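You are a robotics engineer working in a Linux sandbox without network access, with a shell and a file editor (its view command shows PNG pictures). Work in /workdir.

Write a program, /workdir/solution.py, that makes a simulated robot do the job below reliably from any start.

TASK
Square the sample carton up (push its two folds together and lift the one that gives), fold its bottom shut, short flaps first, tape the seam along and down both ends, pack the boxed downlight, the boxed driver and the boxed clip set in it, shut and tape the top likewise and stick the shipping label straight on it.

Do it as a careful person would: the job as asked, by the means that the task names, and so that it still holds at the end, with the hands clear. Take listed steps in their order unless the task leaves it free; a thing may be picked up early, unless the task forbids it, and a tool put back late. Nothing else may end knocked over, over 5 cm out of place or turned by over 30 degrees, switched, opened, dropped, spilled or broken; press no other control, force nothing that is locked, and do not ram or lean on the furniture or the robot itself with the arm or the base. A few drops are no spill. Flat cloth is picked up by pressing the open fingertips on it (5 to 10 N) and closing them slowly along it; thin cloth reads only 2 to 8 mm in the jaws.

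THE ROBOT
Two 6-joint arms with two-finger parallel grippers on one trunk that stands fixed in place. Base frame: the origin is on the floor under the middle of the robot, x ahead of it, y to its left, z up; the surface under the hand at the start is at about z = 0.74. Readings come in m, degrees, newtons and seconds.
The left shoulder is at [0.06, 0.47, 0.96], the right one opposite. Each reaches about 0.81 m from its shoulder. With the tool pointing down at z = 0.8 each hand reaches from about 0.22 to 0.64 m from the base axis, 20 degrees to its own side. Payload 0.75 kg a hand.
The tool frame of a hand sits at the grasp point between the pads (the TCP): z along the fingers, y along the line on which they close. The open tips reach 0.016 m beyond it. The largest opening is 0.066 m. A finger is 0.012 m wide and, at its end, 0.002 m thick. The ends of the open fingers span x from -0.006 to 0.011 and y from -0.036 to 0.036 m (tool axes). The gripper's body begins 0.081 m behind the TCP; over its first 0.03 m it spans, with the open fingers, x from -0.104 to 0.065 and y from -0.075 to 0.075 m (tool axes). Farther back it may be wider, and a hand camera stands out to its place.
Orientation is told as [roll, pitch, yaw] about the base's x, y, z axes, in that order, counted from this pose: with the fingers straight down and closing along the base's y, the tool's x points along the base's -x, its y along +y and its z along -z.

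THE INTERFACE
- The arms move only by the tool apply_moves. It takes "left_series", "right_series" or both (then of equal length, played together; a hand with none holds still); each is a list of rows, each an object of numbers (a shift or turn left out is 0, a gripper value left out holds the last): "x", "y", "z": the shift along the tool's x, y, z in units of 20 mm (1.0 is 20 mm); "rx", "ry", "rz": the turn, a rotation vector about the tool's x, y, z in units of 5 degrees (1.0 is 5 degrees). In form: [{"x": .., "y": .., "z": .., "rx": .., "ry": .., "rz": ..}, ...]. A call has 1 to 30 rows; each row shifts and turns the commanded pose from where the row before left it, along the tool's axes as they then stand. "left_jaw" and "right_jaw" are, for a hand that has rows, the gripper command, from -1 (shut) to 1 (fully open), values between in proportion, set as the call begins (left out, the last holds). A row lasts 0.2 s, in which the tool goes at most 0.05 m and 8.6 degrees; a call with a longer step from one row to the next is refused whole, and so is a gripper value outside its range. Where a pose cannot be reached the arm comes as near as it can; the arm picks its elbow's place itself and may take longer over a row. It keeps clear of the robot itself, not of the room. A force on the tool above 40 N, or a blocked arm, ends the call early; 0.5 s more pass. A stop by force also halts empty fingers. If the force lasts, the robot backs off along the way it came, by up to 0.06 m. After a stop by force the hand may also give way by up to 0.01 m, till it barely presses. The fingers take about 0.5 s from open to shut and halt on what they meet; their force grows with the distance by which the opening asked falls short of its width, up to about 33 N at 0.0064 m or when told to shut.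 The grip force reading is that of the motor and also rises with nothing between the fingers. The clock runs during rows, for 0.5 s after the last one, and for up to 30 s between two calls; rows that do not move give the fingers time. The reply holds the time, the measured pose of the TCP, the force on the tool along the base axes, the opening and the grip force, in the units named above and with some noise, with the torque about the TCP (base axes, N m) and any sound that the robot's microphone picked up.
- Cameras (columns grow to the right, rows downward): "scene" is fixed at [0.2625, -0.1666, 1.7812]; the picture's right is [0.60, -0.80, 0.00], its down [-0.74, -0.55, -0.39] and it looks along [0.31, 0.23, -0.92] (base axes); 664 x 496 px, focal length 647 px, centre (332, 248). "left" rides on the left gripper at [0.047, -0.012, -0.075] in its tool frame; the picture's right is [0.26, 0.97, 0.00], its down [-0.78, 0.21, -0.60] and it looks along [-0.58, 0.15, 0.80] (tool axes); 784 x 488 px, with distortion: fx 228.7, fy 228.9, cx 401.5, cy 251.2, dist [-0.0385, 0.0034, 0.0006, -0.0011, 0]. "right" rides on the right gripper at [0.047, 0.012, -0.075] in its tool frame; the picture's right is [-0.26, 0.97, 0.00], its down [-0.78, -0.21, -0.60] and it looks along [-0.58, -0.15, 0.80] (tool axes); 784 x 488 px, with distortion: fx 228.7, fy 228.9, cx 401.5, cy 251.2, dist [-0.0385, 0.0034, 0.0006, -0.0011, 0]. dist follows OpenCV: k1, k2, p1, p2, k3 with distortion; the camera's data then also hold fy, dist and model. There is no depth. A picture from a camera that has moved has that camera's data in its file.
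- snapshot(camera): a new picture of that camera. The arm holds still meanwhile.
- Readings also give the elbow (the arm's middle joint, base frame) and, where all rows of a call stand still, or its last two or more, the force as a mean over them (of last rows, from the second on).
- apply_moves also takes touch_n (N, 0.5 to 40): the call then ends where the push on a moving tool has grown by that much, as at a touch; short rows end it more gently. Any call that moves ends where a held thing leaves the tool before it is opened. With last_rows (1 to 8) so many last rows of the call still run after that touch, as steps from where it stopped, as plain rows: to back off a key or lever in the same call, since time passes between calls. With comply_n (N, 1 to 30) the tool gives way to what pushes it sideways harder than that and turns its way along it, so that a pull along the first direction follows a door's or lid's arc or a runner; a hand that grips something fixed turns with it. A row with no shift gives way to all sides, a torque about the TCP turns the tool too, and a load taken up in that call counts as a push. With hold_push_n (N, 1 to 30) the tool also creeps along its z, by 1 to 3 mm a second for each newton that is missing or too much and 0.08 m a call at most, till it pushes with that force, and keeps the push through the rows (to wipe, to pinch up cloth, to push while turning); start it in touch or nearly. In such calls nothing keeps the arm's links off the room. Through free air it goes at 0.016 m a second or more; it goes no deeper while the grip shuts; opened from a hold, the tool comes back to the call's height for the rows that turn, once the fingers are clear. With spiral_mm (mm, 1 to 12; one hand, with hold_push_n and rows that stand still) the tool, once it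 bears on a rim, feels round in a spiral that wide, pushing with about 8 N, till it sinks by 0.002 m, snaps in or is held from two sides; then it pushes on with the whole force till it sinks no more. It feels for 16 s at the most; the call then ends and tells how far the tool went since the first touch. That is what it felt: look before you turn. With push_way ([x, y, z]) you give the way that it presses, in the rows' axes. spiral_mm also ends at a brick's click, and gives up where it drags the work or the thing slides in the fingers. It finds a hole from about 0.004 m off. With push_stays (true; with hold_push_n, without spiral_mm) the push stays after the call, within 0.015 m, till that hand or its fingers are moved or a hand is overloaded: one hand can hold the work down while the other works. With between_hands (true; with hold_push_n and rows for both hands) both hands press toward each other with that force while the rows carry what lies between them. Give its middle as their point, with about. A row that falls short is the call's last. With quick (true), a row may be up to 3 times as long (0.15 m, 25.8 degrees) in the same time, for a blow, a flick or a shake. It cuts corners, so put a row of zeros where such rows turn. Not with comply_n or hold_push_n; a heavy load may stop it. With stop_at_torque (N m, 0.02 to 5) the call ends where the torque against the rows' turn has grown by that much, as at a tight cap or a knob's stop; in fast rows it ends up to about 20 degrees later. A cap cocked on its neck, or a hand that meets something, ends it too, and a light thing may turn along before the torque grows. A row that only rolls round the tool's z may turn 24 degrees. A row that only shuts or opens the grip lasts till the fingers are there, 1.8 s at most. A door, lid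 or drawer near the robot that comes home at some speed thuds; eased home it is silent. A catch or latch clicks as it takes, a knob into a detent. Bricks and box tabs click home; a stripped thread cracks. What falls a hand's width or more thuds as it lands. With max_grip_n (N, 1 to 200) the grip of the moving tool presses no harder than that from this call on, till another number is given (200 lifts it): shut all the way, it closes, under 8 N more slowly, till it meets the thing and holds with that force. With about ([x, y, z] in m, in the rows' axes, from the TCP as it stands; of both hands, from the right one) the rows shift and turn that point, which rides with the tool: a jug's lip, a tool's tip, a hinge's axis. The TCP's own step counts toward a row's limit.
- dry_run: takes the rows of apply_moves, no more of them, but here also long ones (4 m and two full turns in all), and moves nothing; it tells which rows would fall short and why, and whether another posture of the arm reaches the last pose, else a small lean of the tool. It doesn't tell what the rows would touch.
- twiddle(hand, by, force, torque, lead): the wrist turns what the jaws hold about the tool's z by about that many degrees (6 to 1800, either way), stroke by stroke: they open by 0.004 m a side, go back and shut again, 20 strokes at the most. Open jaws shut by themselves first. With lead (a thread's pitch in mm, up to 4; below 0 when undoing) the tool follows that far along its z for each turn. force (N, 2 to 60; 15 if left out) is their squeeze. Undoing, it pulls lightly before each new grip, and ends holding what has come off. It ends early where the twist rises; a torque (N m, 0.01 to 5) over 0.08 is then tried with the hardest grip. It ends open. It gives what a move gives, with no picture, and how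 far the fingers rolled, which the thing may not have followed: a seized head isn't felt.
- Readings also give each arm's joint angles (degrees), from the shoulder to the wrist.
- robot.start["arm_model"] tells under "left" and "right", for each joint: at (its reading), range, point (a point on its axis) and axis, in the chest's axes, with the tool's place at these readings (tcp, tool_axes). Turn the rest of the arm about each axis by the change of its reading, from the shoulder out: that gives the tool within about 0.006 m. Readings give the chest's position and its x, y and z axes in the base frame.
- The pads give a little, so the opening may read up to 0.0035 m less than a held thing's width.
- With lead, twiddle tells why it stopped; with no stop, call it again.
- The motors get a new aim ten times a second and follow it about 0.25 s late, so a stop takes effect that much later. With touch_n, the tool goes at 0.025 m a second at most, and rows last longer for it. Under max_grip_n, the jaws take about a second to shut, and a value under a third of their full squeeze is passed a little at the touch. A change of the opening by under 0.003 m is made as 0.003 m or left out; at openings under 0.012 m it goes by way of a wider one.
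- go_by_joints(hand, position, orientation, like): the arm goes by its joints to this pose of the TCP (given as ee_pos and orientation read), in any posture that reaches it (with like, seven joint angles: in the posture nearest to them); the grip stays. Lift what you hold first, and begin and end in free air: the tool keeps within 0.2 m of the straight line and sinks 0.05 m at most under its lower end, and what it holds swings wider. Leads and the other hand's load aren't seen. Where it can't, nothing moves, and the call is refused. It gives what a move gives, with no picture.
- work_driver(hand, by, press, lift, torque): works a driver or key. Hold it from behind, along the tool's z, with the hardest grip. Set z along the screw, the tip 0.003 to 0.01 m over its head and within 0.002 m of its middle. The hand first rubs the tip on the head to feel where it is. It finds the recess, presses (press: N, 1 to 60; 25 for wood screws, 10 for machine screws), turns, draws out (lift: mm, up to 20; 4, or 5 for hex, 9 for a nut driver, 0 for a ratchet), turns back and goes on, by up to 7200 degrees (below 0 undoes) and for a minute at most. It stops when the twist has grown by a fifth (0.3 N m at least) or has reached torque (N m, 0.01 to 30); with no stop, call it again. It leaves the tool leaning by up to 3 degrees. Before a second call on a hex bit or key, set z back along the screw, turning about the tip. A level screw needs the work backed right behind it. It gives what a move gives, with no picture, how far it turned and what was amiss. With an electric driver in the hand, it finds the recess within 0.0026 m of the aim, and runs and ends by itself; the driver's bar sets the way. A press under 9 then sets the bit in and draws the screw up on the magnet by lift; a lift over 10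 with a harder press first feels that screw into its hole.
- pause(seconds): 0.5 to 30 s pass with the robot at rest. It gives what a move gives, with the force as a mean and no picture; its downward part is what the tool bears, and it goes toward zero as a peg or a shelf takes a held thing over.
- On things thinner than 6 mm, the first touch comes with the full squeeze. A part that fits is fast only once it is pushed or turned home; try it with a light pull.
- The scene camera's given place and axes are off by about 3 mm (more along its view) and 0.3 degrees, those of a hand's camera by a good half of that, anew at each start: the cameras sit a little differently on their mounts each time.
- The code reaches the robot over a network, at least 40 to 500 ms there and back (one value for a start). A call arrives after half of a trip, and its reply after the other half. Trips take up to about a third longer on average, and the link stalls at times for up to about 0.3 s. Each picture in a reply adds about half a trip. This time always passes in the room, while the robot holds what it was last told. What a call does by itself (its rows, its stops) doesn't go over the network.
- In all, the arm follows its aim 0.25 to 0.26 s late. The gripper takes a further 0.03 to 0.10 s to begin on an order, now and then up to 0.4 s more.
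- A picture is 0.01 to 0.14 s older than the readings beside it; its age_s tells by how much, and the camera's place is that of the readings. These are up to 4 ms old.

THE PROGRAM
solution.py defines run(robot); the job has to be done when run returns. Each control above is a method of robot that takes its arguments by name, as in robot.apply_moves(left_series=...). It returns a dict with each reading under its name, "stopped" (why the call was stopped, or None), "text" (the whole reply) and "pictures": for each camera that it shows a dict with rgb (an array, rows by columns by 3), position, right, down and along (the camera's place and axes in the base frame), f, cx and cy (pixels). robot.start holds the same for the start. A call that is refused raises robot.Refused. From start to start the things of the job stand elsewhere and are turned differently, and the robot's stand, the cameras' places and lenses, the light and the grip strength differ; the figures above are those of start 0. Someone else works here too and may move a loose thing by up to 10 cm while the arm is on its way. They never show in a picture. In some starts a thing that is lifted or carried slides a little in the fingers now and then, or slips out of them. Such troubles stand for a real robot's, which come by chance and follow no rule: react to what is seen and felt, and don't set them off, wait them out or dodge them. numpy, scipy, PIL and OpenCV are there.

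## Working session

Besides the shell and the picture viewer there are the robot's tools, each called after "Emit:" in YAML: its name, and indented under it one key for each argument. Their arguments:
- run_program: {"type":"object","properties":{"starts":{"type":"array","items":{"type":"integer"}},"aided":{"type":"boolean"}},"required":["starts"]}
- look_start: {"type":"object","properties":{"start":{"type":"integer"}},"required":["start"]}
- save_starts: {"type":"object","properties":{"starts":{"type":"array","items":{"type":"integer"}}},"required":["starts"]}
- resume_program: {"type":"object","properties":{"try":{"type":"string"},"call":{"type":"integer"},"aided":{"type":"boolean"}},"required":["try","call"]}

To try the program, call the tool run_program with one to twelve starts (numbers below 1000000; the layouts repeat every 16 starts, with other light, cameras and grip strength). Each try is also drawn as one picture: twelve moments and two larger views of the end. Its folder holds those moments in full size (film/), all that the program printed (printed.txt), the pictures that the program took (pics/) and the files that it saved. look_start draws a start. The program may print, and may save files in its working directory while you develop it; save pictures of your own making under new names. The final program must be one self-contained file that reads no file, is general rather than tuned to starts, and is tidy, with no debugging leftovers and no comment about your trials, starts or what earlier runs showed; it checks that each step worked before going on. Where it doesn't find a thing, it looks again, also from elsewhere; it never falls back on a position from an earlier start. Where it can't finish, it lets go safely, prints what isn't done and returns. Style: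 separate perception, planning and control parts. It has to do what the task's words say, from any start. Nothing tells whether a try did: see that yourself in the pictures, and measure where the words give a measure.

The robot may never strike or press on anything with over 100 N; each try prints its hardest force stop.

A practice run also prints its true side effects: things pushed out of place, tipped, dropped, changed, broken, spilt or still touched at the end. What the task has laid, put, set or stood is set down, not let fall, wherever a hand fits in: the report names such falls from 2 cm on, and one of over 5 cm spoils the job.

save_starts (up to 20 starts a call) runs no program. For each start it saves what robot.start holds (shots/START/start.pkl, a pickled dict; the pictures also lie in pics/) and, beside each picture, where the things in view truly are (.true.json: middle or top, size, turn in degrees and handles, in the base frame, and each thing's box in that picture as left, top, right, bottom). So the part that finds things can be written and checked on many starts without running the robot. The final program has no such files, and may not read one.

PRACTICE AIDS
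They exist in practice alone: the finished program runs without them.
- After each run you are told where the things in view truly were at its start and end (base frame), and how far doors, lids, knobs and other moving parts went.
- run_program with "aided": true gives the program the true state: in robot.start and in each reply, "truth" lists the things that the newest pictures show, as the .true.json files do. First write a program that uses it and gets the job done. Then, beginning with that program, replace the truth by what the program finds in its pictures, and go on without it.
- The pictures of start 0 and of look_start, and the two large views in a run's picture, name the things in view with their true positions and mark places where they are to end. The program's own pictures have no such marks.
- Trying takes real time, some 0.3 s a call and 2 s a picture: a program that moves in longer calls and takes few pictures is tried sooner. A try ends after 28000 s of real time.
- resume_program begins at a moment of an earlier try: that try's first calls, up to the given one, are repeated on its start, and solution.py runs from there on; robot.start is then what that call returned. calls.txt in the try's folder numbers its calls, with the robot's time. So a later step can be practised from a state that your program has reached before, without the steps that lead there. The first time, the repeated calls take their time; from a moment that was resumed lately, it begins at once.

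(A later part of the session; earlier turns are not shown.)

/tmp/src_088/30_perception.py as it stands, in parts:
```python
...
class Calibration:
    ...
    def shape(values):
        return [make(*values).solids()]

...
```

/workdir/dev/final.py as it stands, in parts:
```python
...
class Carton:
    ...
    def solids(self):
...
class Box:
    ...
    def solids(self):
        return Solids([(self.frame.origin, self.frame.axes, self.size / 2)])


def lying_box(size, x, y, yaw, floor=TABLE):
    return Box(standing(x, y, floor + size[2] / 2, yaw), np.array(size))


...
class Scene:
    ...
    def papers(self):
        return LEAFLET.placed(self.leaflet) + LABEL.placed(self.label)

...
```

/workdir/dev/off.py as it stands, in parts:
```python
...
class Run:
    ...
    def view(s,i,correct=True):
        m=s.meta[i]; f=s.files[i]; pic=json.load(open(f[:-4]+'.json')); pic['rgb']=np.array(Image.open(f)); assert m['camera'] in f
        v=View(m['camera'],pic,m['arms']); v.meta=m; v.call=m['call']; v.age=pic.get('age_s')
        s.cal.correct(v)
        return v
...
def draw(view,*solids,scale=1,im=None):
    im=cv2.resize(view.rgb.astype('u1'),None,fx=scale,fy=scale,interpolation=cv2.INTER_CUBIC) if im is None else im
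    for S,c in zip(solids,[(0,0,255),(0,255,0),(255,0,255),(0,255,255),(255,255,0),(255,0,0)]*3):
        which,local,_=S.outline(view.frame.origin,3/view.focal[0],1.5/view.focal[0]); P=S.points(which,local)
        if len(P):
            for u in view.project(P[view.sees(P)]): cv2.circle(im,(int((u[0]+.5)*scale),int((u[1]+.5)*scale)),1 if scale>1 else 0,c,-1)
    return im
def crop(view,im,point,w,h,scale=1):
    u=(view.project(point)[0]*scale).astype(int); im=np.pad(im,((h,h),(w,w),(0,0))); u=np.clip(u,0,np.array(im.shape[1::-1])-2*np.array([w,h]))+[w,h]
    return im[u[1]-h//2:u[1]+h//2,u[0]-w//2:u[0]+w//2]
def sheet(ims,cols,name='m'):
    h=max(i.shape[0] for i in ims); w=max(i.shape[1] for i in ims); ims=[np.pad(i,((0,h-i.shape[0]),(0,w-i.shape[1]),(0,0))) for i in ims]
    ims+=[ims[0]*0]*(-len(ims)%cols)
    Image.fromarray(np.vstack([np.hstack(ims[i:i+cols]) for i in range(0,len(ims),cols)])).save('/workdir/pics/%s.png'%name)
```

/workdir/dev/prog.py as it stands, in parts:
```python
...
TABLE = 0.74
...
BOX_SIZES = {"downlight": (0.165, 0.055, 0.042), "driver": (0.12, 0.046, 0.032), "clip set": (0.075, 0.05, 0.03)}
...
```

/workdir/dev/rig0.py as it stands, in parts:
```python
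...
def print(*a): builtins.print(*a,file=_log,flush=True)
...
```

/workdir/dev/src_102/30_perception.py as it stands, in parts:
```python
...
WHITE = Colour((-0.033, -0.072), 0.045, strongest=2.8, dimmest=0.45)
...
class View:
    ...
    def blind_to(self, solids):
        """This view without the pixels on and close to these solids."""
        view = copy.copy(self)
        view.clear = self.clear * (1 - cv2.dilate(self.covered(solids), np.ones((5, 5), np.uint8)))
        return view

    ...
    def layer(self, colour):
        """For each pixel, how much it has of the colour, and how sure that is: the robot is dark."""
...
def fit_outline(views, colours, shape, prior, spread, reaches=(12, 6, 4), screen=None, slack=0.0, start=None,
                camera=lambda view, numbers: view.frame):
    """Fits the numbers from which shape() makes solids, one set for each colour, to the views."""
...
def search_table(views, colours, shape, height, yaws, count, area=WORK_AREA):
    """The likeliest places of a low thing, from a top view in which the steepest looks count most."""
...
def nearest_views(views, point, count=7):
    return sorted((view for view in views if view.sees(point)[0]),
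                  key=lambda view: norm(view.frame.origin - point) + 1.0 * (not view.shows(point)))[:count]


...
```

View /workdir/pics/m.png

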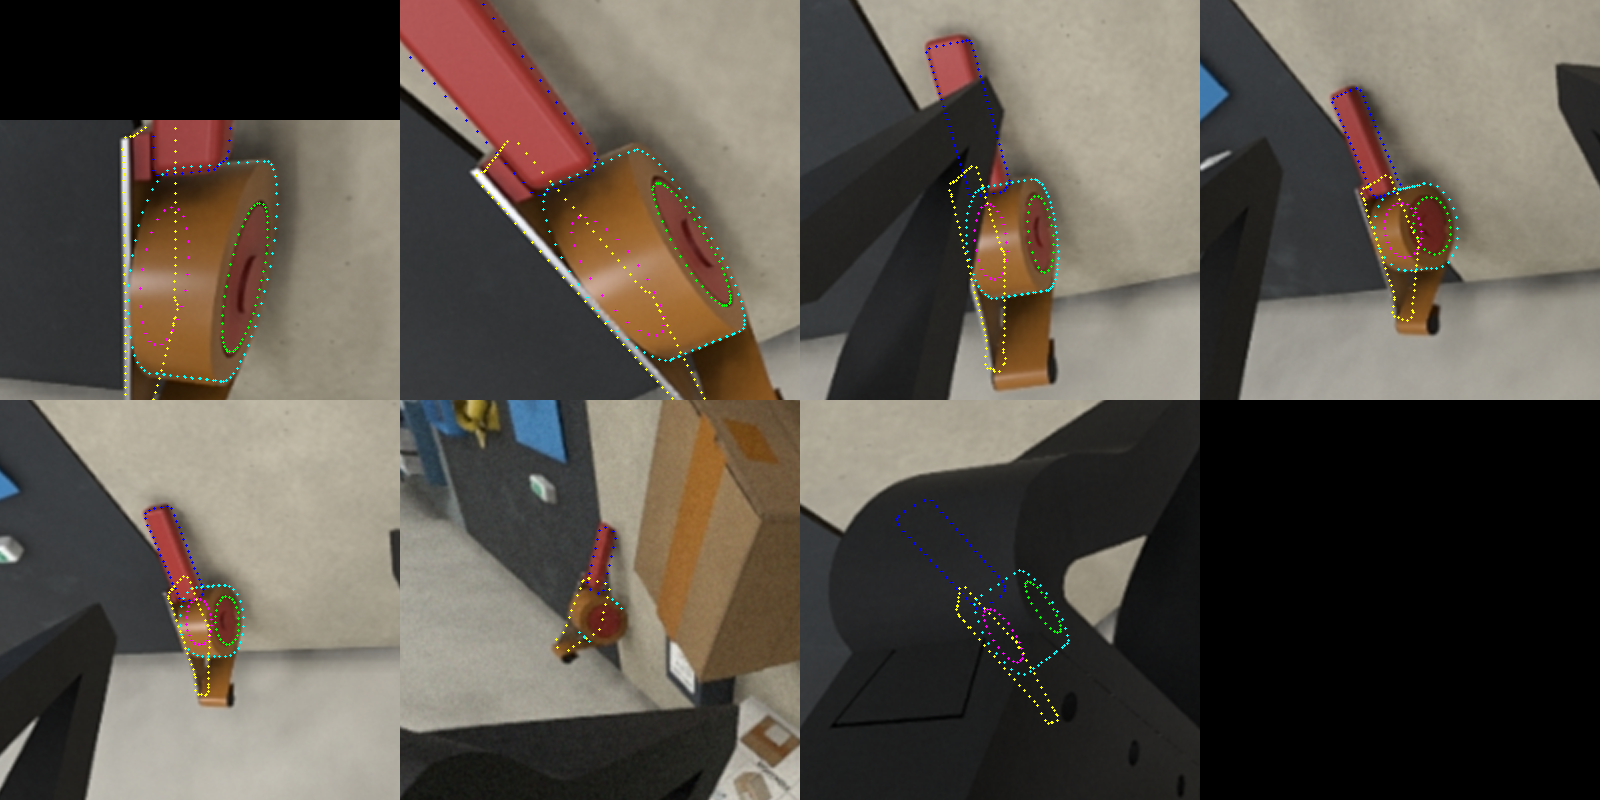

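```bash
cd /workdir && head -12 runs/102_start46/log.txt | cut -c1-200; grep -n "^def find_table" -A40 dev/src/30_perception.py; grep -n "def papers" -A8 dev/src/*.py; cat > /tmp/t.py <<'E'
from off import *
class D:
    def log(s,*a): pass
prog.DEV=D()
r=Run('102_start46'); n=[i for i,m in enumerate(r.meta) if m['call']<=322]; I=[i for i in n if r.meta[i]['call']>202]; V=[r.view(i) for i in I]; S=r.job.scene
print(S.front,S.left,S.leaflet.origin,S.leaflet.yaw,S.label.origin)
P=np.array([0.536,0.162,-4]); size=BOX_SIZES['downlight']; shape=lambda v:[lying_box(size,*v).solids()]; H=TABLE+0.8*size[2]
B=[v.blind_to(S.papers()) for v in V]
vs=nearest_views(B,np.r_[P[:2],H]); print([v.call for v in vs])
f=fit_outline(vs,[WHITE],shape,P,[0.012,0.012,6],(12,6,4),None,0.0018); print(f.numbers*[1e3,1e3,1],f.matched,f.expected,f.doubt*1000)
print([p*[1e3,1e3,1] for p in search_table(B,[WHITE],shape,H,np.arange(0,180,9),5)])
ims=[crop(v,draw(v,*shape(f.numbers),S.papers(),scale=2),np.r_[P[:2],H],300,300,2) for v in vs[:5]]
ims+=[crop(v,cv2.resize(np.dstack([v.layer(WHITE)[0],v.layer(WHITE)[1]*.5,v.layer(WHITE)[0]])*255,None,fx=2,fy=2).astype('u1'),np.r_[P[:2],H],300,300,2) for v in vs[:5]]; sheet(ims,5)
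print(r.cal.tints)
E
./py /tmp/t.py
```

```text
65/94 cal [444.2 -99.  112.4] [100 100  88  97  90  89  35 100  96  98  94  94  55  94  96 100 100  98 100 100 100  94] [ 0.6  0.3  0.1 -2.9  1.   2.6] [ 0.3 -0.1 -0.3  0.5 -0.1  3.5]
65/94 C flat est [444 -99 746] yaw 112.4 th 2 up [0 0 0 0] | true [ 445 -103  747] yaw 112.1 top [93 38  0] th=2
65/94 ELSEWHERE downlight left 
82/132 ELSEWHERE downlight right 
99/163 TROUBLE Trouble the downlight is not to be seen learn_arms:2439 search:2349
99/163     
103/172 C seen 237/249 doubt 0.3 [231] [] est [444 -99 746] yaw 112.4 th 2 up [0 0 0 0] | true [ 445 -104  746] yaw 111.9 top [93 37  0] th=2
168/263 cal [444.1 -98.6 112.4] [100 100  88  98  89  91  97 100  95  96  89  90  88  94  96 100 100  97 100 100 100  92] [ 0.6  0.3  0.1 -2.9  1.   2.5] [ 0.3 -0.1 -0.3  0.5 -0.1  3.6]
168/263 C flat est [444 -99 746] yaw 112.4 th 2 up [0 0 0 0] | true [ 445 -103  747] yaw 112.1 top [93 38  0] th=2
168/263 ELSEWHERE downlight left 237/249 doubt 0.3 [231] []
185/301 ELSEWHERE downlight right 237/249 doubt 0.3 [231] []
202/332 TROUBLE Trouble the downlight is not to be seen learn_arms:2439 search:2349
502:def find_table(views):
503-    """The table's front edge (x), its left edge (y), and a frame at the foot of the leaflet that stands on it."""
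504-    votes = np.zeros(GRID.shape[:2])
505-    for view in views:
506-        table = view.bare_table() | (view.layer(CARD)[0] > 0.6)
507-        votes += view.plan(np.where(table, 1.0, -0.5 * (view.light > 0.5 * view.level) - 0.02) * view.clear, TABLE)
508-    table = cv2.medianBlur((votes > 0).astype(np.uint8), 5) > 0
509-    front = PLAN_X[np.argmax(table[:, np.abs(PLAN_Y) < 0.35].mean(1) > 0.5)]
510-    left = PLAN_Y[::-1][np.argmax(table[np.abs(PLAN_X - 0.48) < 0.18].mean(0)[::-1] > 0.4)]
511-    yaws, scores = np.arange(-20, 21, 1.5), []
512-    for yaw in yaws:
513-        before, behind = (shadow(Solids([block([x, -LEAFLET_HALF, 0], [x + 0.012, LEAFLET_HALF, 0])]).placed(
514-            standing(0, 0, TABLE, yaw)), 100 * Z, TABLE, ZERO, 56).astype(np.float32) for x in (-0.014, 0.002))
515-        scores.append(cv2.filter2D(table.astype(np.float32), -1, before / before.sum() - behind / behind.sum()))
516-    x, y, yaw = peaks(np.array(scores) * (np.abs(GRID - [0.69, 0.0]) < [0.19, 0.6]).all(2), yaws, 1)[0]
517-    return front, left, standing(x, y, TABLE, yaw)
518-
519-
520-def carton_numbers(carton):
521-    """The numbers by which a carton is fitted, x, y and yaw first; their spread; and what makes a carton of them."""
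522-    def upright(x, y, yaw, corner, *upper):
523-        return upright_carton(x, y, yaw, corner, upper, carton.closed_below)
524-
525-    if carton.lies:
526-        return np.r_[carton.ground.origin[:2], carton.ground.yaw + 90, carton.corner], [0.012, 0.012, 6, 12], lying_carton
527-    return (np.r_[carton.frame.origin[:2], carton.frame.yaw, carton.corner, carton.upper],
528-            np.r_[0.012, 0.012, 6, 3, np.where(carton.upper > 85, 2, 6)], upright)
529-
530-
531-def looks_likelier(views, solids, others):
532-    """Whether the views clearly show card where only these solids would be, or none where only the others would."""
533-    gain = area = 0.0
534-    for view in views:
535-        share, sure = view.layer(CARD)
536-        here, there = view.covered(solids), view.covered(others)
537-        for sign, only in ((1, here > there), (-1, there > here)):
538-            only = cv2.erode(only.astype(np.uint8), np.ones((4, 4), np.uint8)) * sure
539-            gain, area = gain + sign * (only * (2 * share - 1)).sum(), area + only.sum()
540-    DEV.gains = getattr(DEV, "gains", []) + [(int(gain), int(area))]  #dev
541-    return gain > 40 + 0.15 * area
542-
dev/src/42_plan_room.py:22:    def papers(self):
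dev/src/42_plan_room.py-23-        return LEAFLET.placed(self.leaflet) + LABEL.placed(self.label)
dev/src/42_plan_room.py-24-
dev/src/42_plan_room.py-25-    def fixtures(self):
dev/src/42_plan_room.py-26-        return TRUNK + self.papers() + FEEDER.placed(self.label)
dev/src/42_plan_room.py-27-
dev/src/42_plan_room.py-28-    def obstacles(self, but=None):
dev/src/42_plan_room.py-29-        solids = self.fixtures() if but == "gun" else self.fixtures() + GUN_BULK.placed(self.gun)
dev/src/42_plan_room.py-30-        for name, box in self.boxes.items():
0.18800000000000006 0.5080000000000012 [0.7 0.1 0.7] 1.0 [ 0.7 -0.3  0.8]
[219, 234, 231, 294, 240, 225, 228]
[533.6 163.5  -4.1] 86 232 [  0.4   0.2 278.8]
[array([ 724., -256.,  153.]), array([536., 164.,   0.]), array([ 696., -320.,  153.]), array([ 732., -132.,  162.]), array([568., 116.,  63.])]
{'left': array([0.2, 0.3]), 'scene': array([0.1, 0.2]), 'right': array([0. , 0.1])}
```

```bash
cd /workdir; ls; wc dev/src/*; cat /tmp/t.py
```

```text
dev
pics
py
runs
shots
show_true.py
solution.py
start0
   228   1010   8213 dev/src/10_geometry.py
   235   1443  11041 dev/src/20_shapes.py
   684   4444  36311 dev/src/30_perception.py
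    72    463   3397 dev/src/40_planning.py
   194   1206   9475 dev/src/42_plan_room.py
   133    985   6823 dev/src/44_plan_carton.py
    81    580   3961 dev/src/46_plan_flaps.py
   178   1351   9602 dev/src/47_plan_tape.py
    68    421   3466 dev/src/48_plan_packing.py
    72    477   3687 dev/src/49_plan_label.py
   277   1526  14035 dev/src/50_control.py
   864   4277  43619 dev/src/60_job.py
  3086  18183 153630 total
from off import *
class D:
    def log(s,*a): pass
prog.DEV=D()
r=Run('102_start46'); n=[i for i,m in enumerate(r.meta) if m['call']<=322]; I=[i for i in n if r.meta[i]['call']>202]; V=[r.view(i) for i in I]; S=r.job.scene
print(S.front,S.left,S.leaflet.origin,S.leaflet.yaw,S.label.origin)
P=np.array([0.536,0.162,-4]); size=BOX_SIZES['downlight']; shape=lambda v:[lying_box(size,*v).solids()]; H=TABLE+0.8*size[2]
B=[v.blind_to(S.papers()) for v in V]
vs=nearest_views(B,np.r_[P[:2],H]); print([v.call for v in vs])
f=fit_outline(vs,[WHITE],shape,P,[0.012,0.012,6],(12,6,4),None,0.0018); print(f.numbers*[1e3,1e3,1],f.matched,f.expected,f.doubt*1000)
print([p*[1e3,1e3,1] for p in search_table(B,[WHITE],shape,H,np.arange(0,180,9),5)])
ims=[crop(v,draw(v,*shape(f.numbers),S.papers(),scale=2),np.r_[P[:2],H],300,300,2) for v in vs[:5]]
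ims+=[crop(v,cv2.resize(np.dstack([v.layer(WHITE)[0],v.layer(WHITE)[1]*.5,v.layer(WHITE)[0]])*255,None,fx=2,fy=2).astype('u1'),np.r_[P[:2],H],300,300,2) for v in vs[:5]]; sheet(ims,5)
print(r.cal.tints)
```

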